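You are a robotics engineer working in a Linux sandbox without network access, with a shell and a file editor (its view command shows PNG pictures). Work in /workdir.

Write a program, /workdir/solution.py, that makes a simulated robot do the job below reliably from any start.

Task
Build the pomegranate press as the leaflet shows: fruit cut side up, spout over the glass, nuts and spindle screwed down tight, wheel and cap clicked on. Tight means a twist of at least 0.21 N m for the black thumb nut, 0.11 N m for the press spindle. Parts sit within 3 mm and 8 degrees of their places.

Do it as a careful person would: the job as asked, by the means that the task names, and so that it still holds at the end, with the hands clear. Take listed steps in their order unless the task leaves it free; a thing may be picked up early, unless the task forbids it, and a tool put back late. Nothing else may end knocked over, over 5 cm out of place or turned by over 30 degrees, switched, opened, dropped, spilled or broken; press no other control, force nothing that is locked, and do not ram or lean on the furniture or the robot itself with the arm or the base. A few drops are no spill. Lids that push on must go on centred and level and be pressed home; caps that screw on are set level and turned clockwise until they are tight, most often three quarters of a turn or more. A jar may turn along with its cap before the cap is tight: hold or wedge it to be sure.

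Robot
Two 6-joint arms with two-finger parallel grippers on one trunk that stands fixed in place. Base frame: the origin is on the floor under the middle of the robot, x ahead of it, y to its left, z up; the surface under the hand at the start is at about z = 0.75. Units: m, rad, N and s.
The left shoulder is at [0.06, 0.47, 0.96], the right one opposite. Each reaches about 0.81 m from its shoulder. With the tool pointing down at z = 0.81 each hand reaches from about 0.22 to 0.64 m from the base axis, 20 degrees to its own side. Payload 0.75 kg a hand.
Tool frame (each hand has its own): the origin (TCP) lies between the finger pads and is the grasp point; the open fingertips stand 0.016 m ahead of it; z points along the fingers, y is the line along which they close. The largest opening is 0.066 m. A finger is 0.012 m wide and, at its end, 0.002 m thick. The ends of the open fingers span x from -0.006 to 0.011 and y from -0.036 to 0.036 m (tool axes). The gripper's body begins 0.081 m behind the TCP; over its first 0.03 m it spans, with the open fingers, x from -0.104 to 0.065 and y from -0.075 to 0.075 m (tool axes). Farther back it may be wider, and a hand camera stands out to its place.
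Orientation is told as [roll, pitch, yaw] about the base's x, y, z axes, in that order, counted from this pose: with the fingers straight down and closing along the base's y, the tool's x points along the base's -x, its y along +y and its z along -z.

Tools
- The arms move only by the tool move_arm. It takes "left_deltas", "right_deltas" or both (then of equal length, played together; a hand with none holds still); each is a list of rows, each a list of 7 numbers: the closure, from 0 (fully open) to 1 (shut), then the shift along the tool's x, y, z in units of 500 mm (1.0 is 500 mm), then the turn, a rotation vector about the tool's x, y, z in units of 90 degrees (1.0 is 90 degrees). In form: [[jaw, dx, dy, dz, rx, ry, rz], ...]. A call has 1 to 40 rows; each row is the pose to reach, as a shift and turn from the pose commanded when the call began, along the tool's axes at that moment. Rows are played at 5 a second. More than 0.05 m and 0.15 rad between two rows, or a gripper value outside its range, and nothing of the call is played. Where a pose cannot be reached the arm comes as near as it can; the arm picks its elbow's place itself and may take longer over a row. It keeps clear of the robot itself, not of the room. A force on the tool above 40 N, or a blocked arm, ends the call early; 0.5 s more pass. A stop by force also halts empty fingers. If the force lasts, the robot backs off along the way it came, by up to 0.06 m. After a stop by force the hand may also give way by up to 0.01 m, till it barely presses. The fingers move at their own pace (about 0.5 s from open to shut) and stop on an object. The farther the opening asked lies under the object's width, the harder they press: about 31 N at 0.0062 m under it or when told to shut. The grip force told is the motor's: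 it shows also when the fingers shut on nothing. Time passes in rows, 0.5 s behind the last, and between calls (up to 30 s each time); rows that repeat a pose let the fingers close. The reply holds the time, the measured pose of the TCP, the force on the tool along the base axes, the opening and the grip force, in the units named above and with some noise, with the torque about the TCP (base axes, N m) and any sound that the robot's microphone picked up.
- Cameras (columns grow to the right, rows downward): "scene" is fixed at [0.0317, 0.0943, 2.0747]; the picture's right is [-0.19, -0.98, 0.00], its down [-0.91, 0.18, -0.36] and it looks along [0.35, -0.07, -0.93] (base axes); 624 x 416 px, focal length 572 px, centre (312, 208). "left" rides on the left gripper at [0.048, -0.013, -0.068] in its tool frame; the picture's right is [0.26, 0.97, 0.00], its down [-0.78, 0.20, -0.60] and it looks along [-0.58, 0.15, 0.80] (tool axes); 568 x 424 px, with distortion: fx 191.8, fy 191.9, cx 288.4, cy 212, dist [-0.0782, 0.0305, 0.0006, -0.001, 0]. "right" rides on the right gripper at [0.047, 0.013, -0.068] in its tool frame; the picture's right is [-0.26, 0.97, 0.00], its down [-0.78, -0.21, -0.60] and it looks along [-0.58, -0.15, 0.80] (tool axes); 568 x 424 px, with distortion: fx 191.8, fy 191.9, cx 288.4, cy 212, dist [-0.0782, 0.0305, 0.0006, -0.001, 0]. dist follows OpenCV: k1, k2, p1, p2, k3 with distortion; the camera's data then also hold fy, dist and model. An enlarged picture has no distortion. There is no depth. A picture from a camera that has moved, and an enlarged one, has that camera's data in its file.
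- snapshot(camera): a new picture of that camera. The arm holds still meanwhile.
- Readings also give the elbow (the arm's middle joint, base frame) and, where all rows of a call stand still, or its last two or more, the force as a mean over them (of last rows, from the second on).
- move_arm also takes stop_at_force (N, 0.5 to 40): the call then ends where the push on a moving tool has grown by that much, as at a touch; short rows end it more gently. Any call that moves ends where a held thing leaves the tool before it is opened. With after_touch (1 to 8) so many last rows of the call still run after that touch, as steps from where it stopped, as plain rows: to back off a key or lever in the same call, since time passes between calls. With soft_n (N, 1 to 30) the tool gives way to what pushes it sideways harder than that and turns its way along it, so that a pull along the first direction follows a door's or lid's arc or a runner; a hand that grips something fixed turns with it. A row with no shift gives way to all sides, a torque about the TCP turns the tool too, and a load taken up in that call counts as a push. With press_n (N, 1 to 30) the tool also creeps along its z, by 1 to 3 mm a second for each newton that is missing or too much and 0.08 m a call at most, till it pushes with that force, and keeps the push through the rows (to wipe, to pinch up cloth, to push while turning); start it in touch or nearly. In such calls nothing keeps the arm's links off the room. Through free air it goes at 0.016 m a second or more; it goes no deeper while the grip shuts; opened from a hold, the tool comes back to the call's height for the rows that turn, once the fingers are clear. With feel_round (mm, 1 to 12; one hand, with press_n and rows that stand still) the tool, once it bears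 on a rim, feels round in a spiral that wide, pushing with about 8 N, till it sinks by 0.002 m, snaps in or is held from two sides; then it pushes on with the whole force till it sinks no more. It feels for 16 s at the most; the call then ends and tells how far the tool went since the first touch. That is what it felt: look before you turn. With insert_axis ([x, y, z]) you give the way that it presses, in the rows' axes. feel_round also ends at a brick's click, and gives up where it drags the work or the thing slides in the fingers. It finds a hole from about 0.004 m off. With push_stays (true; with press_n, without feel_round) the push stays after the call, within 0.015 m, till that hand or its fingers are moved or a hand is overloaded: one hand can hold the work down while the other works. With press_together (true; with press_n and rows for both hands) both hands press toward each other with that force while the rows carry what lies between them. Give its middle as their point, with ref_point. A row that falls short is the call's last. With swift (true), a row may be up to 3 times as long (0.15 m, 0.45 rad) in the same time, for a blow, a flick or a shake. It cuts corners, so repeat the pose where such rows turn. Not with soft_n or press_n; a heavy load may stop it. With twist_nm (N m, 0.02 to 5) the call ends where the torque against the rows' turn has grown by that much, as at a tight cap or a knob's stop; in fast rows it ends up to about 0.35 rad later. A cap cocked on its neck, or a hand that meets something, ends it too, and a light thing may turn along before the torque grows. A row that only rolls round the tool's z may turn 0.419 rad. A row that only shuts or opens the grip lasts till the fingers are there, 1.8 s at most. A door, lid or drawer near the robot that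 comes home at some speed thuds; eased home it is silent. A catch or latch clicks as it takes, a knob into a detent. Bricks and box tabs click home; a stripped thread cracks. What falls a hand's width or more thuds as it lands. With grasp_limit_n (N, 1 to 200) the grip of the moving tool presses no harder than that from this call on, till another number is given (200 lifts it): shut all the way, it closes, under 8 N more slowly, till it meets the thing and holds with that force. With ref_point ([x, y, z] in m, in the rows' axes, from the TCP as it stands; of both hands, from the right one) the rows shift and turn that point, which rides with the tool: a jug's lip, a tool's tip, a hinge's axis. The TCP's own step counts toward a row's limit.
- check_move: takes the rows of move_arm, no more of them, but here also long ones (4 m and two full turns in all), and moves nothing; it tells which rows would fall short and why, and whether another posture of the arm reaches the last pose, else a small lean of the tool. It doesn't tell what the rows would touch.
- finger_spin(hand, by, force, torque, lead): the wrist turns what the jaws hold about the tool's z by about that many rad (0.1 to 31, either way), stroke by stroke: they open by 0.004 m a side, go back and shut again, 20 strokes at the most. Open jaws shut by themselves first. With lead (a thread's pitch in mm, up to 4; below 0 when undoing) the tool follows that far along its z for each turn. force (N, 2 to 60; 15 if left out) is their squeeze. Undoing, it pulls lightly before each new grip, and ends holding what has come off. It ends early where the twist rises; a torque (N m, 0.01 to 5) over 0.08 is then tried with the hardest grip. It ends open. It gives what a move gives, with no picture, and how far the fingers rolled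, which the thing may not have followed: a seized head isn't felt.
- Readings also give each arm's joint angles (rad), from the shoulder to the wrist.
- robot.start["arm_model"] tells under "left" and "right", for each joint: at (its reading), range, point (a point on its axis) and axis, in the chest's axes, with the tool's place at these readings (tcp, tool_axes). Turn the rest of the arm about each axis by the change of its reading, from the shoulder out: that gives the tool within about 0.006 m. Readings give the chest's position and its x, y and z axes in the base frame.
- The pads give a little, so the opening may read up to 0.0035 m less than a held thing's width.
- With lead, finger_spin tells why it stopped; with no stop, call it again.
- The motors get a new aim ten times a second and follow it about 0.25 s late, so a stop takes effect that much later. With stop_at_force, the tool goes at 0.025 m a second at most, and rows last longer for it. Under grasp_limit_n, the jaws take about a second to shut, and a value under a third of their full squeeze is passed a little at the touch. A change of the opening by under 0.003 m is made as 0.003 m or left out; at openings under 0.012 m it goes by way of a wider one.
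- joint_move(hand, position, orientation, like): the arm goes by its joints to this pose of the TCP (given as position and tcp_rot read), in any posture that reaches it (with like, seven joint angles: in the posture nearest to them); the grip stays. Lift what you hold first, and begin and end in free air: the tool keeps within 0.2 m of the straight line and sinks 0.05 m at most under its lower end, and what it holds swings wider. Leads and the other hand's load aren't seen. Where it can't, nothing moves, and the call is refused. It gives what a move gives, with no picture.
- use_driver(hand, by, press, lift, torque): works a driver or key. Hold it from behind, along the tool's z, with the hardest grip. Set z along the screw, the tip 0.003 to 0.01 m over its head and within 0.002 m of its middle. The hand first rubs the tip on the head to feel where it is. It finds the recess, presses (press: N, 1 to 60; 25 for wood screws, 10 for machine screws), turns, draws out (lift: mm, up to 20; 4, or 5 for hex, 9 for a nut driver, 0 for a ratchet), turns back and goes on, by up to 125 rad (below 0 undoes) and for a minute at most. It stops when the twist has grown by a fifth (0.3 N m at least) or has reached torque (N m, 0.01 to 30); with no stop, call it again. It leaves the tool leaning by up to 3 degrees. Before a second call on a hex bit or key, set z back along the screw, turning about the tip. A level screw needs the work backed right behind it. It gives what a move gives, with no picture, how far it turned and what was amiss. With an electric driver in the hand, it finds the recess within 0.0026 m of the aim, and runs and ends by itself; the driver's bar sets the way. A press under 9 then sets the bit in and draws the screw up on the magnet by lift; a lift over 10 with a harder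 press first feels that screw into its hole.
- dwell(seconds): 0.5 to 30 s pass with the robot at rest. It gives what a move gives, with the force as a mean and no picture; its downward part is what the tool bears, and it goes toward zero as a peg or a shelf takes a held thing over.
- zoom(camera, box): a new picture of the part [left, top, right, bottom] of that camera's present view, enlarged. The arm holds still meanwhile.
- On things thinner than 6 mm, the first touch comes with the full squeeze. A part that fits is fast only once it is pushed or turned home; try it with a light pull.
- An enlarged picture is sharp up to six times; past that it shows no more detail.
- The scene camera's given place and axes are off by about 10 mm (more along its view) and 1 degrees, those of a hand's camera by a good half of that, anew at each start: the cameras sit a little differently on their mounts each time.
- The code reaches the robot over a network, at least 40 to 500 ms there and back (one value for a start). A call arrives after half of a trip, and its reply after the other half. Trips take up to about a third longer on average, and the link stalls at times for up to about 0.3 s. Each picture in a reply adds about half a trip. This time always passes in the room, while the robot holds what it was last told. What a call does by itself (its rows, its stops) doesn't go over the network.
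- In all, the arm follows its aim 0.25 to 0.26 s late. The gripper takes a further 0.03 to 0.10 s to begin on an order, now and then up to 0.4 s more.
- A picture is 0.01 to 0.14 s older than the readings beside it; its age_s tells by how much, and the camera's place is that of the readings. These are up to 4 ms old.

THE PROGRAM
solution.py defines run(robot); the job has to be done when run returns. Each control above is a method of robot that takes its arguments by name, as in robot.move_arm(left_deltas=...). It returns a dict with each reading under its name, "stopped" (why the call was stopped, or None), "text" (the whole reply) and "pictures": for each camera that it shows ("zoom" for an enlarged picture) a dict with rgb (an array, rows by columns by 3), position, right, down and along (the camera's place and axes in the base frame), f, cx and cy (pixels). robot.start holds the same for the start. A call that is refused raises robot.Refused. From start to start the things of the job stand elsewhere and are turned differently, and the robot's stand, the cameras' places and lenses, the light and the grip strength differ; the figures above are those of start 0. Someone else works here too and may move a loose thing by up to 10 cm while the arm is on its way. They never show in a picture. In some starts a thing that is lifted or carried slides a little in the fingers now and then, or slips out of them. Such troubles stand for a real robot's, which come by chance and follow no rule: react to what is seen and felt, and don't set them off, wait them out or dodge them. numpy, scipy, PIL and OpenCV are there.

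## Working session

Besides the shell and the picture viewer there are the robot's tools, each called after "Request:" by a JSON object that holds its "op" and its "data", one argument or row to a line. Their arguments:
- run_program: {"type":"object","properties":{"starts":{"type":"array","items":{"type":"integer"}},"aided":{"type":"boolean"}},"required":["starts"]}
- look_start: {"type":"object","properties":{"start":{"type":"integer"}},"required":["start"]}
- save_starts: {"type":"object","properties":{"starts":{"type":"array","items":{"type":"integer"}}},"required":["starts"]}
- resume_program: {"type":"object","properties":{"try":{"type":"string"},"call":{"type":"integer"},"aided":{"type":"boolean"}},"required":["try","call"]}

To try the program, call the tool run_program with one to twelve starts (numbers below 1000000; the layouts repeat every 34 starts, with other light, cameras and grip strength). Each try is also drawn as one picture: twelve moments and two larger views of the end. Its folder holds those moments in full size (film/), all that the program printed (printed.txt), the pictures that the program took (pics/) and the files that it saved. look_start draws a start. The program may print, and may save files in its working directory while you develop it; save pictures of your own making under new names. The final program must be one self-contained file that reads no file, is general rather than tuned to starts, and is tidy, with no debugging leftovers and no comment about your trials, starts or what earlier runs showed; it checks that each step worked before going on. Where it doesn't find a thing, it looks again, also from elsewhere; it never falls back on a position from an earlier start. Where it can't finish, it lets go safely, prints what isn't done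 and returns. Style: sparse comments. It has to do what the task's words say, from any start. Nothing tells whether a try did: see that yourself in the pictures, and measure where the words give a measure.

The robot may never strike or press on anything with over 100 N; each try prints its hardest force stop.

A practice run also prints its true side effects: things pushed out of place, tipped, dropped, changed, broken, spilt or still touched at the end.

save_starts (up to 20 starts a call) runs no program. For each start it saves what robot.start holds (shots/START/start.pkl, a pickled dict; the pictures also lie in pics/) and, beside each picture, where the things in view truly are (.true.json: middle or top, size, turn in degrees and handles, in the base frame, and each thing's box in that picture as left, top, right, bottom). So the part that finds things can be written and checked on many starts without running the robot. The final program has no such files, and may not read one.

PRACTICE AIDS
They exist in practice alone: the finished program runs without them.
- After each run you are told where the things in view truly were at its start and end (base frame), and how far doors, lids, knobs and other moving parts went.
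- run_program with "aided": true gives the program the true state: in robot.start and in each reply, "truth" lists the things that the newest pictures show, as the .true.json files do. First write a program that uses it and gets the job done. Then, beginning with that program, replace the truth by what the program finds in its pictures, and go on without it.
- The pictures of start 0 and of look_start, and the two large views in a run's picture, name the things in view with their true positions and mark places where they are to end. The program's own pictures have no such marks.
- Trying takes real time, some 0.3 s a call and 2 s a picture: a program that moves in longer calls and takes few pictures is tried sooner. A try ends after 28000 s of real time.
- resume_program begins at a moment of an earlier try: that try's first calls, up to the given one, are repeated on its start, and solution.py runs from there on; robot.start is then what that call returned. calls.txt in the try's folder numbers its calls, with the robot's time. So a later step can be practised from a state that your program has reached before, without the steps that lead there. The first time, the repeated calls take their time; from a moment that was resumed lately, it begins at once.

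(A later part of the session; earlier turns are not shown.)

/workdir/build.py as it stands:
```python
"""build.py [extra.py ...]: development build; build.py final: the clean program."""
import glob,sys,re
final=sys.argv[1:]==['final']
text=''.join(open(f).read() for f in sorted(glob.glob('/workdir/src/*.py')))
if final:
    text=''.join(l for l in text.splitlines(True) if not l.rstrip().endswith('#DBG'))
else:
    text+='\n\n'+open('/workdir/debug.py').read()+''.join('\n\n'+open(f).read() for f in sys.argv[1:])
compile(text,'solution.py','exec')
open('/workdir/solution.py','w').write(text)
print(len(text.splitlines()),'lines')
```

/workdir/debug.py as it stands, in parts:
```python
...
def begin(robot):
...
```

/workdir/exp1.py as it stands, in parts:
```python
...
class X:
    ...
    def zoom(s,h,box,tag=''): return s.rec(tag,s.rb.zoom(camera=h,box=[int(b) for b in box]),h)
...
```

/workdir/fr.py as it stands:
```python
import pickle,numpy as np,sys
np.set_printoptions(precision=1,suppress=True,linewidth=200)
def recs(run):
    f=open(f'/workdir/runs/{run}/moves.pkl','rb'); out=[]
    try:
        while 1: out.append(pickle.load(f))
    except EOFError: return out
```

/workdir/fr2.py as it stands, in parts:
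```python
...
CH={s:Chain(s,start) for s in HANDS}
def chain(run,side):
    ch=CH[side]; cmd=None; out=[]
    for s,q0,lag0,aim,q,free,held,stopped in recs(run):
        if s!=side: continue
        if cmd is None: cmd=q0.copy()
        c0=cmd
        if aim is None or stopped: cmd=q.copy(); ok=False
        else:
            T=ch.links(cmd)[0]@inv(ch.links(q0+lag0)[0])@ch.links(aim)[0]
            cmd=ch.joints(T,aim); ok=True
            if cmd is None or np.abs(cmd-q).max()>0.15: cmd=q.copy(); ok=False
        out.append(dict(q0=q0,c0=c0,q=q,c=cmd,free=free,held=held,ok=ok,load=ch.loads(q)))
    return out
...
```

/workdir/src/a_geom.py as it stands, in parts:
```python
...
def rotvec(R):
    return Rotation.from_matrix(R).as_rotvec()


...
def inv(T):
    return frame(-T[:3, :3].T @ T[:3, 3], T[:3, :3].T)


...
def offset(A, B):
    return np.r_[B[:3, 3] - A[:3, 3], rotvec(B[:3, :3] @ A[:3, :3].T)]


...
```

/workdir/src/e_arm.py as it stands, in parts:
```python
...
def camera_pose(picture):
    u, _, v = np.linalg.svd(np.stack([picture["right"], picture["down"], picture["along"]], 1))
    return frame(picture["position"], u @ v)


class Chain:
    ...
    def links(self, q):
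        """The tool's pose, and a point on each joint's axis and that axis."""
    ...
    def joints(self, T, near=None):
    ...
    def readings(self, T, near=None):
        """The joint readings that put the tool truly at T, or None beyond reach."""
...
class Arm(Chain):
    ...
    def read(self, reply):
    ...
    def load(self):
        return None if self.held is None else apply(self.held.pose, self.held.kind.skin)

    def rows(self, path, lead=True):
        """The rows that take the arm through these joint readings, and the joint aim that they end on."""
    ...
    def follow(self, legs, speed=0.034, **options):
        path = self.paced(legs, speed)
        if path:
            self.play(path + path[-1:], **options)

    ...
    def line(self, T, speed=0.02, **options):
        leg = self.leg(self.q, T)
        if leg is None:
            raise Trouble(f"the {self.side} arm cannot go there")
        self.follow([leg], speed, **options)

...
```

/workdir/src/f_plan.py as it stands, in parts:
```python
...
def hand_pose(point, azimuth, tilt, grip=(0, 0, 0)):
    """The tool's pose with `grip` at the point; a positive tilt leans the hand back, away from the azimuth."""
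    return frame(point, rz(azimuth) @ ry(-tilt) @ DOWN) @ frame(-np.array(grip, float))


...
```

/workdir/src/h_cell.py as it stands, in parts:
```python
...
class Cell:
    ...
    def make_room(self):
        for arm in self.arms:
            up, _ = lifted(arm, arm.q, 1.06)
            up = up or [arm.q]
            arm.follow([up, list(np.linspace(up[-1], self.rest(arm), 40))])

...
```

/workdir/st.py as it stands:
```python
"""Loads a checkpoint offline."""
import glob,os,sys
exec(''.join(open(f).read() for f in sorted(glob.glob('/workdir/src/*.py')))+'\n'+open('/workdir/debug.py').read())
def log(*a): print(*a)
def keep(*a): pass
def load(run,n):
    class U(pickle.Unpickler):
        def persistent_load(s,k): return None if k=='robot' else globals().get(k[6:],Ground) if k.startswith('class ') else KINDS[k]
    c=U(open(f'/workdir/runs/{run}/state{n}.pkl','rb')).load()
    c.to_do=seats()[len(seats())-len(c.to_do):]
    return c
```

View /workdir/v/m.png

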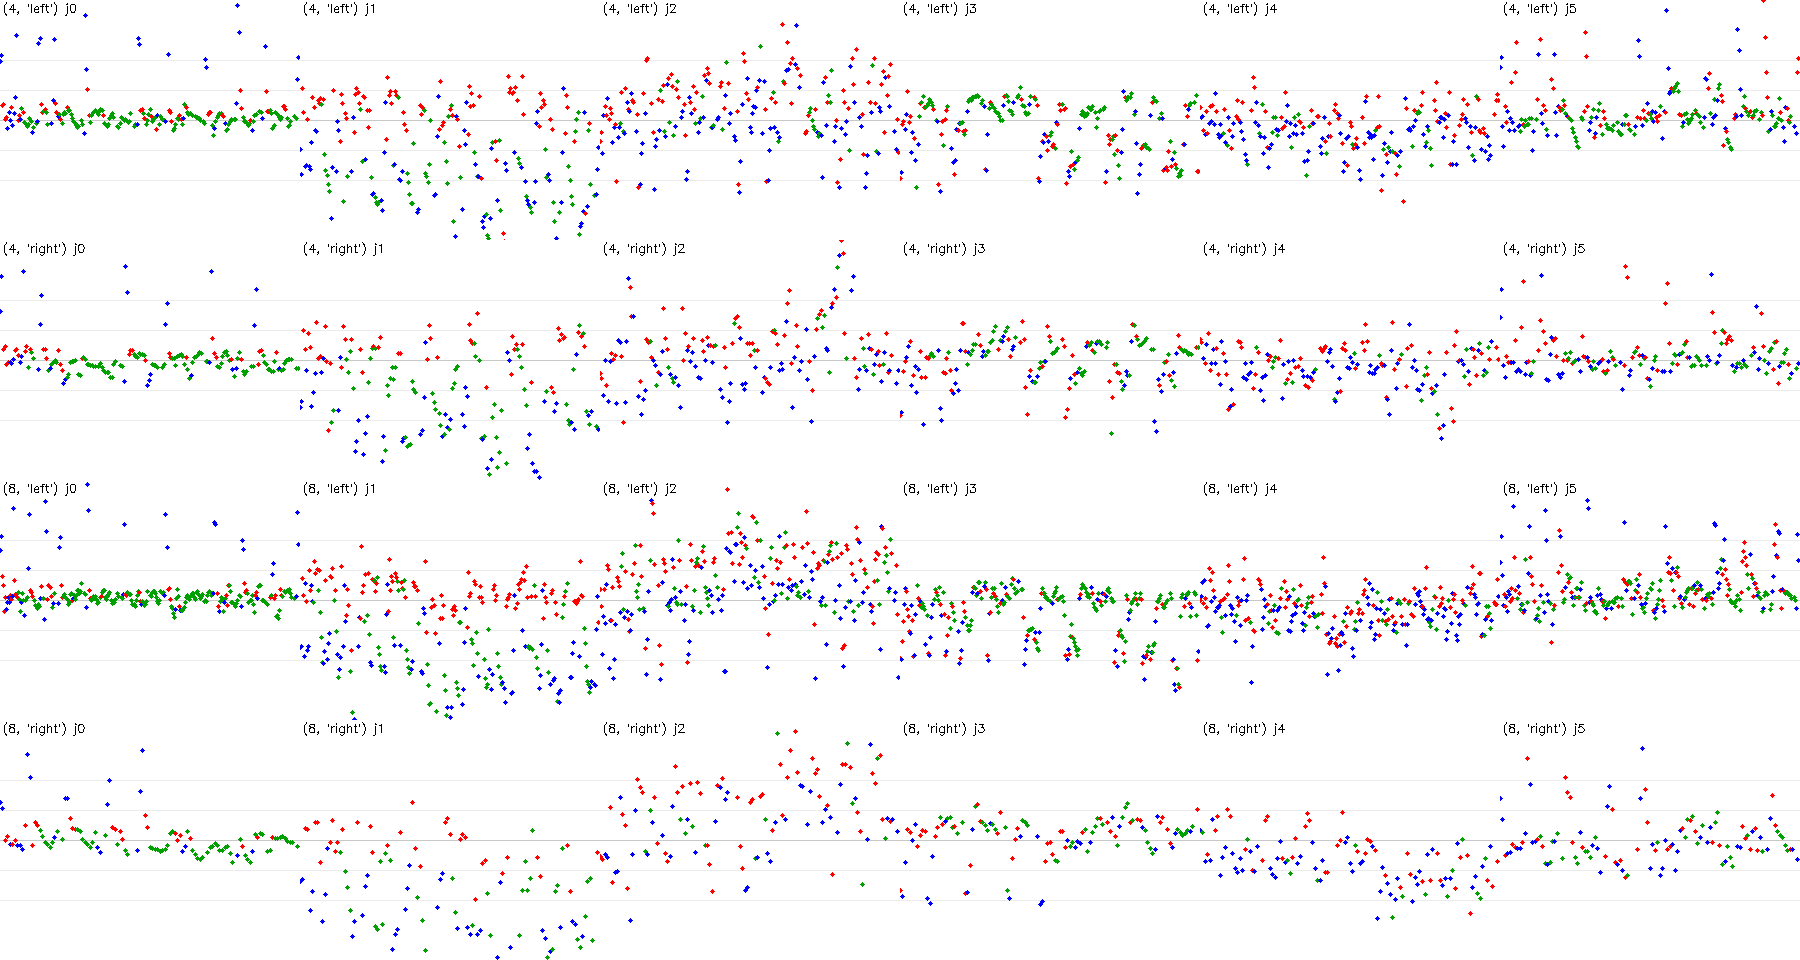

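```bash
cd /workdir; export OMP_NUM_THREADS=1 OPENBLAS_NUM_THREADS=1; cat > t.py <<'E'
import pickle,numpy as np,cv2
np.set_printoptions(precision=2,suppress=True,linewidth=200)
D=pickle.load(open('fr.pkl','rb'))
W=H=300; rows=[[],[]]
S=[(p,r) for d in D.values() for p,r in zip(d,d[1:]) if r['ok'] and r['free'] and p['ok'] and p['free'] and np.abs(r['c']-r['c0']).max()<0.05]
print(len(S))
for j in range(6):
  for k in range(2):
    im=np.full((H,W,3),255,np.uint8); cv2.line(im,(0,H//2),(W,H//2),(200,200,200)); cv2.line(im,(W//2,0),(W//2,H),(200,200,200)); cv2.line(im,(0,H),(W,0),(200,200,200))
    sc=4e3 if j in(1,2) else 8e3
    for p,r in S:
        dp=p['q'][j]-p['q0'][j]
        if (k==0 and dp>.003) or (k==1 and dp<-.003):
            cv2.circle(im,(int(W/2+(r['c'][j]-r['c0'][j])*sc),int(H/2-(r['q'][j]-r['q0'][j])*sc)),1,(0,0,255) if r['held'] else (255,0,0),-1)
    cv2.putText(im,f'j{j} prev {"+-"[k]} range {W/2/sc*1e3:.0f}',(2,12),0,.4,(0,0,0)); rows[k].append(im)
cv2.imwrite('v/m.png',np.vstack([np.hstack(r) for r in rows]))
# creep between calls
cr=np.array([r['q0']-p['q'] for p,r in S]); print('creep rms',cr.std(0)*1e3)
E
python t.py
```

```text
1651
creep rms [0.35 0.59 1.13 0.94 1.29 1.37]
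```

View /workdir/v/m.png

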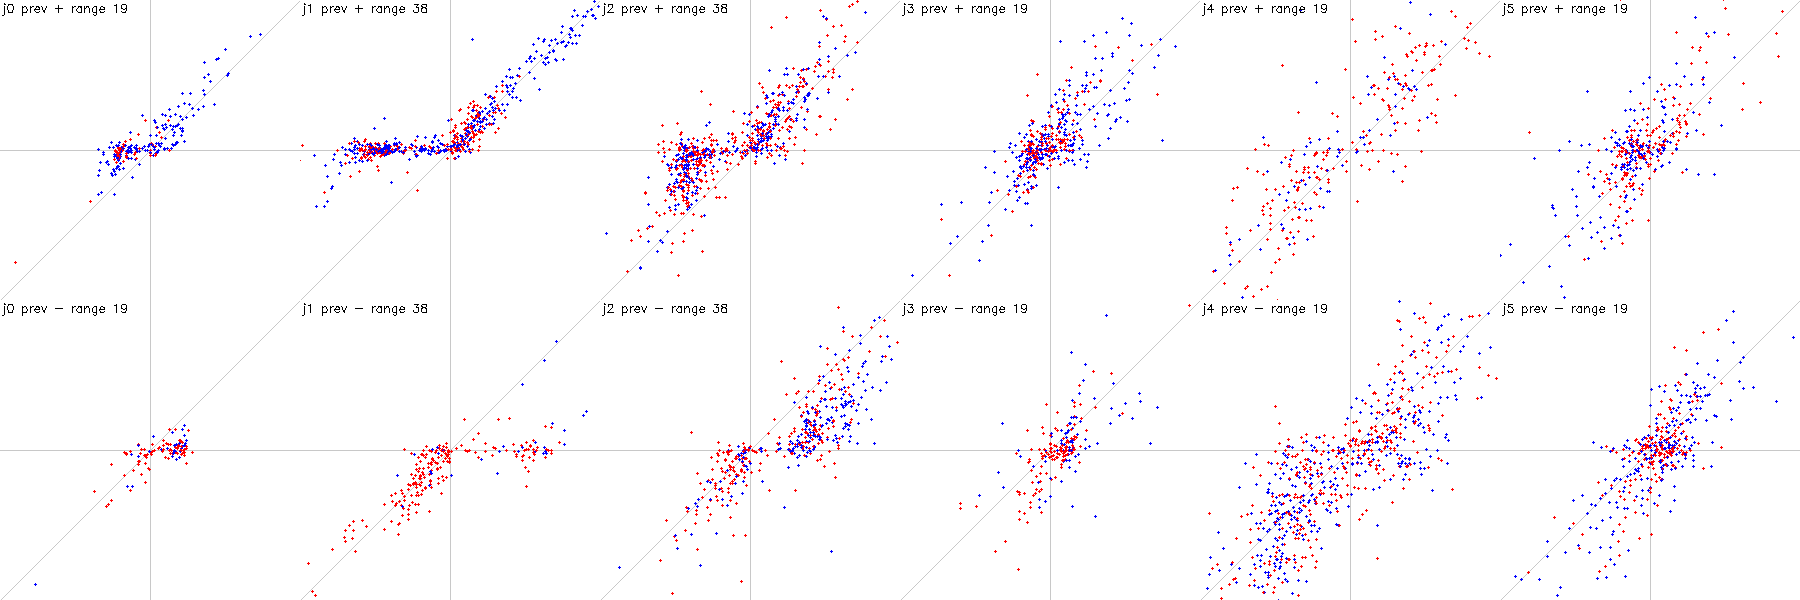

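```bash
cd /workdir; cat > m_exp.py <<'E'
def run(robot):
    c = begin(robot); c.make_room(); arm = c.arms[1]; rng = np.random.default_rng(0); out = []
    q = arm.readings(hand_pose((0.37, -0.02, 1.03), 0.8, 0.0))
    arm.follow([list(np.linspace(arm.q, q, 40))])
    cmd = arm.q + arm.lag
    def go(path, tag, hold=0):
        nonlocal cmd
        o = inv(arm.links(cmd)[0]); rows = []
        for p in path:
            T = o @ arm.links(p)[0]; rows.append([0, *(T[:3, 3] / .5), *(rotvec(T[:3, :3]) / (math.pi / 2))])
        q0 = arm.q; arm.read(c.robot.move_arm(right_deltas=rows)); q1 = arm.q
        if hold: arm.read(c.robot.dwell(seconds=hold))
        out.append((tag, cmd, path[-1], q0, q1, arm.q)); cmd = path[-1]
    for n in (1, 3, 8):
        home = cmd.copy()
        for sweep in range(4):
            sign = rng.choice([-1, 1], 6)
            go(list(np.linspace(cmd, home - sign * 0.04, 6)[1:]), 'big'); go(list(np.linspace(cmd, cmd + sign * 0.04, 9)[1:]), 'big')
            for k in range(8):
                go(list(np.linspace(cmd, cmd + sign * rng.uniform(0, 0.006, 6), n + 1)[1:]), n, 1.0 * (k % 4 == 3))
    for k in range(10): go([cmd], 'still')
    pickle.dump(out, open('exp.pkl', 'wb'))
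E
python build.py m_exp.py
```

```text
2282 lines
```

Request:
{"op": "run_program", "data": {
  "starts": [4]
}}

```text
start 4: the program crashed; ended at 13 s after 4 calls; force stops 0; side effects: none; picture: runs/032_start4/film.png
truly, at the start (base frame, m): red press base middle [0.479, -0.013, 0.846], turned -93.0 degrees; small juice glass middle [0.309, 0.183, 0.771], turned -28.0 degrees; small steel strainer middle [0.322, 0.01, 0.761], turned 88.0 degrees; steel juice pan middle [0.59, 0.162, 0.76], turned -95.0 degrees; white drain disc middle [0.448, 0.35, 0.754], turned -121.0 degrees; pomegranate half middle [0.332, 0.29, 0.763], turned 89.0 degrees; perforated press basket middle [0.467, 0.23, 0.775], turned -179.0 degrees; black press plate middle [0.655, 0.338, 0.765], turned -13.0 degrees; red crossbar middle [0.415, -0.224, 0.763], turned -88.0 degrees; press column middle [0.545, -0.16, 0.83], turned -90.0 degrees; brass washer middle [0.492, -0.175, 0.77], turned -90.0 degrees; press column middle [0.545, -0.215, 0.83], turned -90.0 degrees; brass washer middle [0.492, -0.235, 0.77], turned -90.0 degrees; black thumb nut middle [0.386, 0.124, 0.758], turned 27.0 degrees; black thumb nut middle [0.621, -0.121, 0.758], turned -128.0 degrees; press spindle middle [0.428, -0.349, 0.762], turned 20.0 degrees
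truly, at the end (base frame, m): red press base middle [0.479, -0.013, 0.846], turned -93.0 degrees; small juice glass middle [0.309, 0.183, 0.771], turned -28.0 degrees; small steel strainer middle [0.322, 0.01, 0.761], turned 88.0 degrees; steel juice pan middle [0.59, 0.162, 0.76], turned -95.0 degrees; white drain disc middle [0.448, 0.35, 0.754], turned -121.0 degrees; pomegranate half middle [0.332, 0.29, 0.763], turned 89.0 degrees; perforated press basket middle [0.467, 0.23, 0.775], turned -179.0 degrees; black press plate middle [0.655, 0.338, 0.765], turned -13.0 degrees; red crossbar middle [0.415, -0.224, 0.763], turned -88.0 degrees; press column middle [0.545, -0.16, 0.83], turned -90.0 degrees; brass washer middle [0.492, -0.175, 0.77], turned -90.0 degrees; press column middle [0.545, -0.215, 0.83], turned -90.0 degrees; brass washer middle [0.492, -0.235, 0.77], turned -90.0 degrees; black thumb nut middle [0.386, 0.124, 0.758], turned 27.0 degrees; black thumb nut middle [0.621, -0.121, 0.758], turned -128.0 degrees; press spindle middle [0.428, -0.349, 0.762], turned 20.0 degrees
Traceback (most recent call last):
  File "solution.py", line 2264, in run
    arm.follow([list(np.linspace(arm.q, q, 40))])
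                     ~~~~~~~~~~~^^^^^^^^^^^^^^
TypeError: unsupported operand type(s) for -: 'NoneType' and 'float'
```

```bash
cd /workdir; cat > t.py <<'E'
import pickle,numpy as np
np.set_printoptions(precision=1,suppress=True,linewidth=200)
O=pickle.load(open('runs/032_start4/exp.pkl','rb'))
for n in (1,3,8):
    R=[o for o in O if o[0]==n]
    dc=np.array([o[2]-o[1] for o in R]); dq=np.array([o[4]-o[3] for o in R]); s=np.sign(dc)
    print(n,'mean',((dq-dc)*s).mean(0)*1e3,'std',(dq-dc).std(0)*1e3,'creep',np.array([o[5]-o[4] for o in R[3::4]]).std(0)*1e3)
print(np.array([o[4]-o[2] for o in O if o[0]=='still'])*1e3)
R=[o for o in O if o[0]==8][:16]
for o in R: print((o[2]-o[1])*1e3,(o[4]-o[3])*1e3,(o[2]-o[4])*1e3)
E
python t.py
```

```text
Traceback (most recent call last):
  File "/workdir/t.py", line 3, in <module>
    O=pickle.load(open('runs/032_start4/exp.pkl','rb'))
                  ~~~~^^^^^^^^^^^^^^^^^^^^^^^^^^^^^^^^
FileNotFoundError: [Errno 2] No such file or directory: 'runs/032_start4/exp.pkl'
```

```bash
cd /workdir; sed -i 's/(0.37, -0.02, 1.03)/(0.35, -0.08, 0.98)/' m_exp.py; python build.py m_exp.py
```

```text
2282 lines
```

Request:
{"op": "resume_program", "data": {
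  "try": "032_start4",
  "call": 0
}}

```text
refused: call: 1 to 4 in that try
```

```bash
cd /workdir; sed -i 's/032_/033_/' t.py; python t.py
```

```text
Traceback (most recent call last):
  File "/workdir/t.py", line 3, in <module>
    O=pickle.load(open('runs/033_start4/exp.pkl','rb'))
                  ~~~~^^^^^^^^^^^^^^^^^^^^^^^^^^^^^^^^
FileNotFoundError: [Errno 2] No such file or directory: 'runs/033_start4/exp.pkl'
```

Request:
{"op": "run_program", "data": {
  "starts": [4]
}}

```text
start 4: the program ran to its end; ended at 271 s after 160 calls; force stops 0; side effects: none; picture: runs/033_start4/film.png
truly, at the start (base frame, m): red press base middle [0.479, -0.013, 0.846], turned -93.0 degrees; small juice glass middle [0.309, 0.183, 0.771], turned -28.0 degrees; small steel strainer middle [0.322, 0.01, 0.761], turned 88.0 degrees; steel juice pan middle [0.59, 0.162, 0.76], turned -95.0 degrees; white drain disc middle [0.448, 0.35, 0.754], turned -121.0 degrees; pomegranate half middle [0.332, 0.29, 0.763], turned 89.0 degrees; perforated press basket middle [0.467, 0.23, 0.775], turned -179.0 degrees; black press plate middle [0.655, 0.338, 0.765], turned -13.0 degrees; red crossbar middle [0.415, -0.224, 0.763], turned -88.0 degrees; press column middle [0.545, -0.16, 0.83], turned -90.0 degrees; brass washer middle [0.492, -0.175, 0.77], turned -90.0 degrees; press column middle [0.545, -0.215, 0.83], turned -90.0 degrees; brass washer middle [0.492, -0.235, 0.77], turned -90.0 degrees; black thumb nut middle [0.386, 0.124, 0.758], turned 27.0 degrees; black thumb nut middle [0.621, -0.121, 0.758], turned -128.0 degrees; press spindle middle [0.428, -0.349, 0.762], turned 20.0 degrees
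truly, at the end (base frame, m): red press base middle [0.479, -0.013, 0.846], turned -93.0 degrees; small juice glass middle [0.309, 0.183, 0.771], turned -28.0 degrees; small steel strainer middle [0.322, 0.01, 0.761], turned 88.0 degrees; steel juice pan middle [0.59, 0.162, 0.76], turned -95.0 degrees; white drain disc middle [0.448, 0.35, 0.754], turned -121.0 degrees; pomegranate half middle [0.332, 0.29, 0.763], turned 89.0 degrees; perforated press basket middle [0.467, 0.23, 0.775], turned -179.0 degrees; black press plate middle [0.655, 0.338, 0.765], turned -13.0 degrees; red crossbar middle [0.415, -0.224, 0.763], turned -88.0 degrees; press column middle [0.545, -0.16, 0.83], turned -90.0 degrees; brass washer middle [0.492, -0.175, 0.77], turned -90.0 degrees; press column middle [0.545, -0.215, 0.83], turned -90.0 degrees; brass washer middle [0.492, -0.235, 0.77], turned -90.0 degrees; black thumb nut middle [0.386, 0.124, 0.758], turned 27.0 degrees; black thumb nut middle [0.621, -0.121, 0.758], turned -128.0 degrees; press spindle middle [0.428, -0.349, 0.762], turned 20.0 degrees
```

```bash
cd /workdir; d=$(ls -d runs/03[3-9]_start4 | tail -1); sed -i "s#runs/033_start4#$d#" t.py; python t.py
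```

```text
1 mean [ 0.2 -0.2  0.2  0.2 -0.1 -0. ] std [2.2 2.5 2.9 2.7 3.6 3.9] creep [0.9 2.2 2.1 0.3 3.1 0.2]
3 mean [-0.   0.1 -0.1  0.  -0.  -0.1] std [1.4 3.  3.1 3.1 4.1 2.9] creep [0.  0.  0.  0.1 0.  0.6]
8 mean [ 0.1  0.1 -0.3  0.1  0.2 -0.5] std [1.6 2.6 2.7 2.4 4.1 3.1] creep [0.4 0.4 1.  0.7 0.7 1.8]
[[-2.4 11.4 -7.8  1.1  0.2  1. ]
 [-2.4 11.4 -7.8  1.1  0.2  1. ]
 [-2.4 11.4 -7.8  1.1  0.2  1. ]
 [-2.4 11.4 -7.8  1.1  0.2  1. ]
 [-2.4 11.4 -7.8  1.1  0.2  1. ]
 [-2.4 11.4 -7.8  1.1  0.2  1. ]
 [-2.4 11.4 -7.8  1.1  0.2  1. ]
 [-2.4 11.4 -7.8  1.1  0.2  1. ]
 [-2.4 11.4 -7.8  1.1  0.2  1. ]
 [-2.4 11.4 -7.8  1.1  0.2  1. ]]
[-4.3 -5.9  3.4  5.9  5.   4.7] [-5.2 -3.8  1.6  8.6  5.2  0.7] [ -1.4 -38.2   9.9   3.2   8.7   7.6]
[-5.3 -3.8  2.1  3.2  1.4  4.7] [-5.8 -5.3  4.   6.7  0.9  8.6] [ -0.9 -36.7   8.1  -0.4   9.2   3.7]
[-1.  -3.5  3.2  4.   4.6  0.7] [-0.2 -7.6 10.   0.5  1.5 -0.4] [ -1.7 -32.6   1.3   3.1  12.3   4.7]
[-3.7 -2.5  3.7  4.2  3.5  4.4] [-2.6 -0.9 -1.2  3.8 13.7  0.3] [ -2.8 -34.1   6.1   3.5   2.    8.8]
[-3.1 -2.8  1.7  1.4  4.2  4.2] [-0.1 -0.2  0.3 -0.8  0.1  2. ] [ -5.8 -37.2   8.3   5.2   5.6   6.2]
[-1.2 -5.8  4.   3.2  5.   2.9] [-4.2 -4.4 -0.5  4.9  5.5  7.2] [ -2.7 -38.6  12.8   3.5   5.2   1.9]
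[-2.9 -1.5  0.9  4.3  5.1  4.1] [-2.9 -2.1  2.8  4.3 12.9  0.2] [ -2.6 -38.1  11.    3.5  -2.7   5.8]
[-2.2 -3.5  3.4  5.6  2.3  1. ] [-2.  -1.1 -1.2  5.2  2.6  0.6] [ -2.8 -40.4  15.6   3.9  -2.9   6.2]
[ 1.2  3.8  4.7  3.6 -1.1 -0.7] [ 2.8 11.1  2.   6.7  1.9 -6. ] [  1.  -11.6   9.4   0.8   1.8   4. ]
[ 3.   4.9  1.3  0.5 -3.3 -1.2] [-0.2  2.7 -0.7  0.6  2.   0.6] [ 4.2 -9.4 11.4  0.7 -3.5  2.3]
[ 0.4  4.6  4.9  2.4 -1.8 -1.7] [ 1.6  3.3  5.6  0.3 -6.9  1.9] [ 3.  -8.1 10.6  2.8  1.6 -1.3]
[ 2.2  3.5  3.2  2.1 -3.8 -4.1] [ 2.9  3.1  2.1 -0.3 -6.3 -1.7] [ 2.3 -7.7 11.7  5.2  4.1 -3.6]
[ 3.3  2.3  3.7  3.6 -2.  -1.8] [ 0.5  1.5  5.5  8.1 -3.4 -7.2] [ 4.4 -6.7  7.5  1.5  5.6  3. ]
[ 3.3  3.7  3.7  2.3 -3.4 -5.9] [ 5.3  4.9  3.5  0.7 -1.6 -1.8] [ 2.4 -8.   7.6  3.1  3.8 -1.1]
[ 2.6  5.1  0.5  5.3 -5.7 -1.6] [ 5.2  4.1  2.  -0.5 -2.1  0.3] [-0.2 -7.1  6.1  8.9  0.2 -3. ]
[ 0.1  2.9  1.1  5.8 -5.4 -5.8] [ 0.5  4.5 -2.4  9.2 -5.5 -7.3] [-0.6 -8.7  9.6  5.6  0.3 -1.5]
```

```bash
cd /workdir; cat > t.py <<'E'
exec(open('/workdir/fr2.py').read().split('def chain')[0])
np.set_printoptions(precision=2)
O=pickle.load(open('runs/033_start4/exp.pkl','rb'))
R=[o for o in O if o[0] in (1,3,8)]
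L=np.array([o[2]-o[4] for o in R]).reshape(-1,8,6); S=np.sign(np.array([o[2]-o[1] for o in R]).reshape(-1,8,6)[:,0])
M=L.mean(1); 
for j in range(6): print(j,'lag+',M[S[:,j]>0,j].mean()*1e3,'lag-',M[S[:,j]<0,j].mean()*1e3)
E_=(L-M[:,None]); print('std',E_.reshape(-1,6).std(0)*1e3); print(np.corrcoef(E_.reshape(-1,6).T))
print('auto',[(np.corrcoef(E_[:,1:,j].ravel(),E_[:,:-1,j].ravel())[0,1]).round(2) for j in range(6)])
ch=CH['right']; X=np.array([offset(ch.links(o[4])[0],ch.links(o[4]+e)[0]) for o,e in zip(R,E_.reshape(-1,6))]); print('cart',X.std(0)*1e3)
W,H=600,200; ims=[]
for j in range(6):
    im=np.full((H,W,3),255,np.uint8); qs=np.array([o[4][j] for o in R]); 
    for o,e,s,k in zip(R,E_.reshape(-1,6),np.repeat(S,8,0),range(999)):
        cv2.circle(im,(int(W/2+(o[4][j]-qs.mean())*5e3),int(H/2-e[j]*1e4)),2,(0,0,255) if s[j]>0 else (255,0,0),-1)
    ims.append(im)
cv2.imwrite('v/m.png',np.vstack([np.hstack(ims[:3]),np.hstack(ims[3:])]))
E
python t.py
```

```text
0 lag+ 2.3347757321547418 lag- -2.6143733572245402
1 lag+ -9.21426023575301 lag- -38.506673988274194
2 lag+ 8.877075052731886 lag- 2.83663242078635
3 lag+ 4.993683014832716 lag- -0.3555370778842394
4 lag+ 3.1592433520972776 lag- 0.959480574056662
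5 lag+ 3.9485768978439073 lag- -1.4557554257481562
std [1.26 1.91 2.45 1.96 2.91 2.4 ]
[[ 1.   -0.16  0.13 -0.65 -0.07  0.33]
 [-0.16  1.   -0.7   0.24  0.67 -0.22]
 [ 0.13 -0.7   1.   -0.22 -0.7   0.17]
 [-0.65  0.24 -0.22  1.    0.1  -0.39]
 [-0.07  0.67 -0.7   0.1   1.   -0.2 ]
 [ 0.33 -0.22  0.17 -0.39 -0.2   1.  ]]
auto [np.float64(0.06), np.float64(0.02), np.float64(0.23), np.float64(0.06), np.float64(0.03), np.float64(0.02)]
cart [0.46 0.46 0.65 2.56 2.57 2.29]
```

View /workdir/v/m.png

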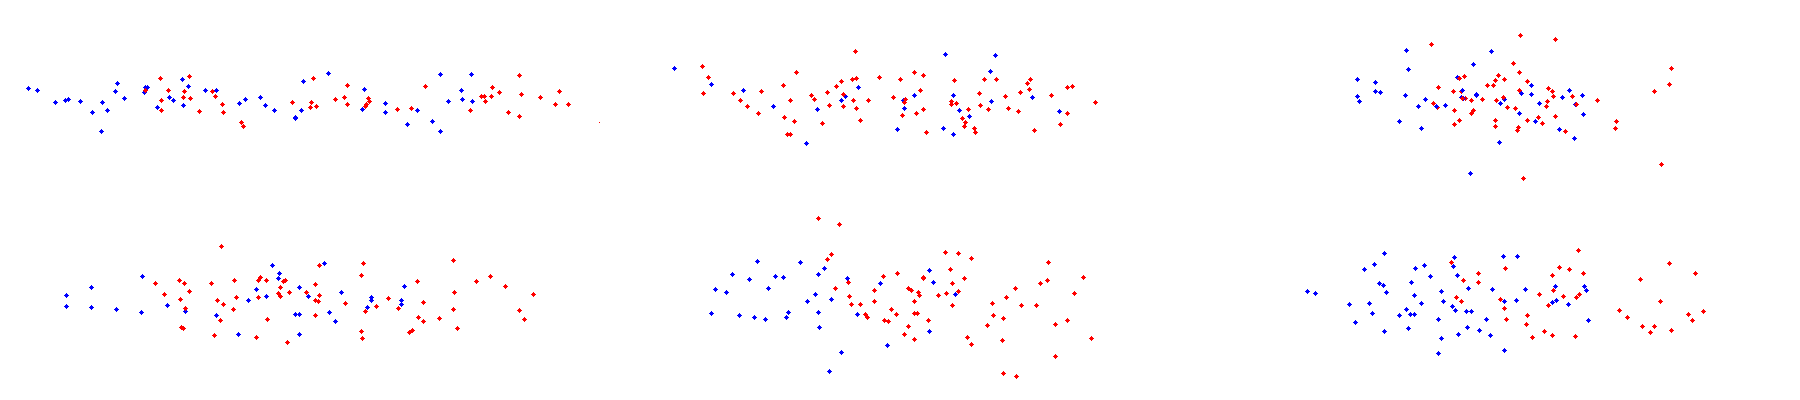

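```bash
cd /workdir; python - <<'E'
s=open('m_exp.py').read()
s=s.replace("out.append((tag, cmd, path[-1], q0, q1, arm.q))","J = np.delete(arm.reply['right_joint angles'], 2); qq = arm.q; z = c.robot.zoom(camera='right', box=[100,100,200,175]) if tag != 'big' and len(out) % 3 == 0 else None\n        out.append((tag, cmd, path[-1], q0, q1, qq, J, z and arm.joints(camera_pose(z['pictures']['zoom']) @ inv(arm.nominal_mount), qq), z and list(z)))")
s=s.replace("(1, 3, 8)","(1, 3)").replace("1.0 * (k % 4 == 3)","0").replace("range(10)","range(2)")
open('m_exp.py','w').write(s)
E
python build.py m_exp.py
```

```text
2283 lines
```

Request:
{"op": "run_program", "data": {
  "starts": [4]
}}

```text
start 4: the program ran to its end; ended at 138 s after 111 calls; force stops 0; side effects: none; picture: runs/034_start4/film.png
truly, at the start (base frame, m): red press base middle [0.479, -0.013, 0.846], turned -93.0 degrees; small juice glass middle [0.309, 0.183, 0.771], turned -28.0 degrees; small steel strainer middle [0.322, 0.01, 0.761], turned 88.0 degrees; steel juice pan middle [0.59, 0.162, 0.76], turned -95.0 degrees; white drain disc middle [0.448, 0.35, 0.754], turned -121.0 degrees; pomegranate half middle [0.332, 0.29, 0.763], turned 89.0 degrees; perforated press basket middle [0.467, 0.23, 0.775], turned -179.0 degrees; black press plate middle [0.655, 0.338, 0.765], turned -13.0 degrees; red crossbar middle [0.415, -0.224, 0.763], turned -88.0 degrees; press column middle [0.545, -0.16, 0.83], turned -90.0 degrees; brass washer middle [0.492, -0.175, 0.77], turned -90.0 degrees; press column middle [0.545, -0.215, 0.83], turned -90.0 degrees; brass washer middle [0.492, -0.235, 0.77], turned -90.0 degrees; black thumb nut middle [0.386, 0.124, 0.758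], turned 27.0 degrees; black thumb nut middle [0.621, -0.121, 0.758], turned -128.0 degrees; press spindle middle [0.428, -0.349, 0.762], turned 20.0 degrees
truly, at the end (base frame, m): red press base middle [0.479, -0.013, 0.846], turned -93.0 degrees; small juice glass middle [0.309, 0.183, 0.771], turned -28.0 degrees; small steel strainer middle [0.322, 0.01, 0.761], turned 88.0 degrees; steel juice pan middle [0.59, 0.162, 0.76], turned -95.0 degrees; white drain disc middle [0.448, 0.35, 0.754], turned -121.0 degrees; pomegranate half middle [0.332, 0.29, 0.763], turned 89.0 degrees; perforated press basket middle [0.467, 0.23, 0.775], turned -179.0 degrees; black press plate middle [0.655, 0.338, 0.765], turned -13.0 degrees; red crossbar middle [0.415, -0.224, 0.763], turned -88.0 degrees; press column middle [0.545, -0.16, 0.83], turned -90.0 degrees; brass washer middle [0.492, -0.175, 0.77], turned -90.0 degrees; press column middle [0.545, -0.215, 0.83], turned -90.0 degrees; brass washer middle [0.492, -0.235, 0.77], turned -90.0 degrees; black thumb nut middle [0.386, 0.124, 0.758], turned 27.0 degrees; black thumb nut middle [0.621, -0.121, 0.758], turned -128.0 degrees; press spindle middle [0.428, -0.349, 0.762], turned 20.0 degrees
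```

```bash
cd /workdir; cat > t.py <<'E'
exec(open('/workdir/fr2.py').read().split('def chain')[0])
np.set_printoptions(precision=2)
O=pickle.load(open('runs/034_start4/exp.pkl','rb'))
R=[o for o in O if o[0] in (1,3,8)]
for k in (5,6):
    L=np.array([o[2]-o[k] for o in R]).reshape(-1,8,6); S=np.sign(np.array([o[2]-o[1] for o in R]).reshape(-1,8,6)[:,0])
    M=L.mean(1); E_=(L-M[:,None]); print(k,'std',E_.reshape(-1,6).std(0)*1e3)
print('band',[((M[S[:,j]>0,j].mean()-M[S[:,j]<0,j].mean())*500).round(1) for j in range(6)])
d=np.array([o[5]-o[6] for o in R]); print('pose-joints',d.mean(0)*1e3,d.std(0)*1e3)
Z=[o for o in R if o[7] is not None]; print(Z[0][8])
for k in (5,6):
    d=np.array([o[7]-o[k] for o in Z]); print('cam-',k,d.mean(0)*1e3,d.std(0)*1e3)
for o in R[:16]: print((o[2]-o[6])*1e3)
E
python t.py
```

```text
5 std [1.2  1.68 1.92 1.92 2.3  2.32]
6 std [1.49 1.72 2.05 1.92 2.09 2.34]
band [np.float64(2.5), np.float64(14.3), np.float64(4.2), np.float64(2.7), np.float64(1.7), np.float64(2.5)]
pose-joints [-0.16 -1.96  2.76 -0.07 -1.54  0.79] [0.67 0.88 0.97 0.98 0.94 0.91]
['stopped', 'text', '5.26 times; it has an f, cx and cy of its own', 'pictures']
cam- 5 [ 0.08  1.16 -1.44  0.02  1.77  0.07] [0.44 0.68 1.08 0.94 0.91 1.35]
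cam- 6 [-0.13 -0.94  1.42  0.04  0.01  0.74] [0.7  0.83 0.94 0.83 1.   1.6 ]
[  2.99 -10.51  14.81   2.85  -1.77  -2.52]
[  3.6  -12.62  12.83   4.7    0.03  -1.89]
[ 3.65 -9.44 12.08  2.9   0.49 -2.06]
[  5.4  -14.41  15.96  -0.79  -1.81  -5.05]
[  8.28 -10.3   12.86   2.08   0.86  -3.86]
[ 1.61 -8.15 13.73  4.17 -2.48 -5.46]
[  3.76 -11.72   9.66   0.6   -2.51  -4.81]
[  2.1  -14.36  12.4    3.1    1.5   -5.53]
[ -0.13 -41.29  15.04   7.27  -2.78   1.43]
[ -1.55 -38.48  10.58   7.75   1.43  -0.6 ]
[ -2.75 -44.14  12.77   8.38  -4.34  -6.16]
[  0.61 -42.86  15.77   5.93  -3.07  -7.13]
[ -4.09 -42.62  18.32   8.92  -4.24  -7.85]
[ -4.58 -41.03  12.59   8.51   0.07  -2.22]
[ -3.14 -39.84  12.67   6.69  -1.82  -3.96]
[ -2.03 -42.67  16.01   6.62  -3.7   -0.36]
```

```bash
cd /workdir; for n in 3 8 11; do echo "== $n"; grep -v '^    [lr]' runs/031_start$n/log.txt | tac | sed '/^pick/q' | tac | sed 's/  \[k \(.*\)\]/k\1/' | tr '\n' '~' | sed 's/~k/ k/g' | tr '~' '\n' | cut -c1-110 | head -22; done
```

```text
== 3
pick column right az 0 tilt -41 1 k78
  sight column score 0.71 n 161 surprise 4.8 [ 0.4  1.3  3.3  0.5 -0.3 -0. ]
settle 0 [ 0.6 -0.4  0.   0.2 -0.1 -0.4]
settle 2 [ 2.4  0.   1.9 -0.  -0.8 -0. ] k79
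  sight column score 0.66 n 168 surprise 0.2 [-0.3 -0.2  0.1  0.1 -0.1 -0. ] k80
  sight press score 0.66 n 375 surprise 5.1 [ 3.4  2.4 -0.1  0.1 -0.2 -0.4]
settle 7 [ 0.3 -0.6 -2.2  0.2 -0.   0.2]
  sink [-0.3  0.9 10.7  1.1 -0.8  0.4] k81
  sight column score 0.65 n 172 surprise 0.2 [-2.2 -1.6  0.1 -0.8  1.1 -0.1] k82
  sight press score 0.66 n 384 surprise 0.3 [ 0.4 -0.3  0.4  0.  -0.2 -0.1]
settle 7 [ 1.9  0.8  3.4  0.2 -0.2  0.1]
  sink [-1.5 -0.5  0.8 -0.2 -0.  -0. ]
  sink [-1.8 -0.7  6.3 -0.  -0.3 -0. ] k83
  sight column score 0.64 n 170 surprise 0.0 [-0.3 -0.4  0.  -0.1  0.1 -0. ] k84
  sight press score 0.64 n 413 surprise 0.3 [-0.1 -0.2  0.  -0.  -0.2 -0. ]
settle 7 [-0.2 -0.3 -0.4 -0.   0.1  0. ]
  sink [-0.1  0.9 10.6  0.8 -1.   0. ] k85
  sight column score 0.66 n 178 surprise 0.4 [-2.7 -2.5  0.1 -1.2  1.3 -0.1] k86
  sight press score 0.65 n 395 surprise 0.3 [-0.2 -0.   0.2  0.1 -0.1 -0.1]
settle 2 [-0.3 -0.2 -0.   0.1  0.1  0.2]
  sink [-0.5 -1.  10.7  0.9 -0.7  0.1]
TROUBLE the column does not go into its place
== 8
pick column right az 0 tilt -41 1 k89
  sight column score 0.71 n 158 surprise 0.2 [-1.2  0.6 -0.1  0.5  0.5 -0. ]
settle 2 [ 0.7 -0.   2.7  0.2 -0.8 -0.1]
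settle 2 [ 0.1 -0.7 -0.5 -0.3  0.4 -0.3]
settle 1 [-0.1  0.4  1.8  0.1 -0.2  0.2] k90
  sight column score 0.63 n 161 surprise 0.4 [ 0.1 -0.1 -0.8  0.1 -0.1  0. ] k91
  sight press score 0.65 n 540 surprise 4.5 [-1.4  2.5  1.8  0.4  0.4  0.3]
settle 7 [ 0.   0.3 -1.7 -0.   0.1 -0.1]
  sink [-0.2 -0.3  8.4  0.8 -0.5  0.2] k92
  sight column score 0.66 n 163 surprise 0.1 [-1.3 -1.3  0.2 -0.6  0.6  0. ] k93
  sight press score 0.64 n 460 surprise 3.4 [ 0.1 -0.2  1.7  0.4  0.4  0. ]
settle 7 [ 2.1  0.8  0.8  0.  -0.2 -0.1]
  sink [ 0.3  1.5  8.5  0.8 -0.8  0.3] k94
  sight column score 0.64 n 176 surprise 0.6 [-3.4 -3.2  0.2 -1.5  1.6  0. ] k95
  sight press score 0.63 n 416 surprise 2.7 [0.4 0.3 1.4 0.4 0.4 0.2]
settle 7 [ 1.5  3.  -0.4  0.3 -0.1  0.1]
  sink [-0.3  1.9  8.5  0.5 -0.6  0.4] k96
  sight column score 0.64 n 177 surprise 0.3 [-2.2 -2.3  0.2 -1.1  1.   0. ] k97
  sight press score 0.61 n 406 surprise 2.3 [-0.3 -0.1  1.5  0.3  0.4 -0. ]
settle 7 [ 0.1  2.3 -0.8  0.3 -0.   0.2]
  sink [ 0.2  1.   8.8  0.7 -0.6  0.3]
TROUBLE the column does not go into its place
== 11
pick column right az 345 tilt -32 1 k81
  sight column score 0.71 n 156 surprise 2.6 [-0.2  0.5  2.4  0.2 -0.2 -0. ]
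settle 2 [ 0.4 -0.3  3.   0.1 -0.5 -0.3]
settle 1 [-0.3  0.  -0.8 -0.2  0.3  0. ]
settle 1 [ 0.2  0.7 -1.3  0.4 -0.2  0.1] k82
  sight column score 0.62 n 151 surprise 1.2 [ 0.   1.6 -0.5  0.8 -0.4 -0.3] k83
  sight press score 0.74 n 246 surprise 0.8 [ 0.3 -0.5  1.1  0.1 -0.1 -0.2]
settle 1 [ 0.3 -0.2  0.8  0.3 -0.1 -0.1]
  sink [ 0.4  0.2  8.9  0.7 -0.3  0.3] k84
  sight column score 0.60 n 152 surprise 0.1 [-0.5  0.2 -0.1  0.   0.2 -0.1] k85
  sight press score 0.72 n 290 surprise 0.3 [ 0.1  0.2  1.   0.  -0.1  0. ]
settle 2 [ 0.   0.   0.8  0.1 -0.  -0.1]
  sink [ 0.2  0.1  9.2  0.8 -0.9  0.2] k86
  sight column score 0.60 n 154 surprise 0.1 [-0.8  0.   0.1  0.   0.3 -0.1] k87
  sight press score 0.74 n 274 surprise 0.7 [-0.3 -0.   1.2 -0.1 -0.2 -0. ]
settle 7 [-0.3  1.1 -4.6 -0.3  0.   0.1]
  sink [ 0.8 -1.5  9.1  0.5 -0.4 -0.2] k88
  sight column score 0.61 n 154 surprise 0.1 [-0.2  0.5 -0.   0.2  0.1 -0.1] k89
  sight press score 0.74 n 262 surprise 0.8 [ 0.4 -0.3  1.3 -0.  -0.2  0. ]
settle 7 [ 0.4 -0.6 -2.3 -0.3  0.  -0.2]
  sink [-0.1 -1.   9.1  0.9 -0.6 -0.2]
TROUBLE the column does not go into its place
```

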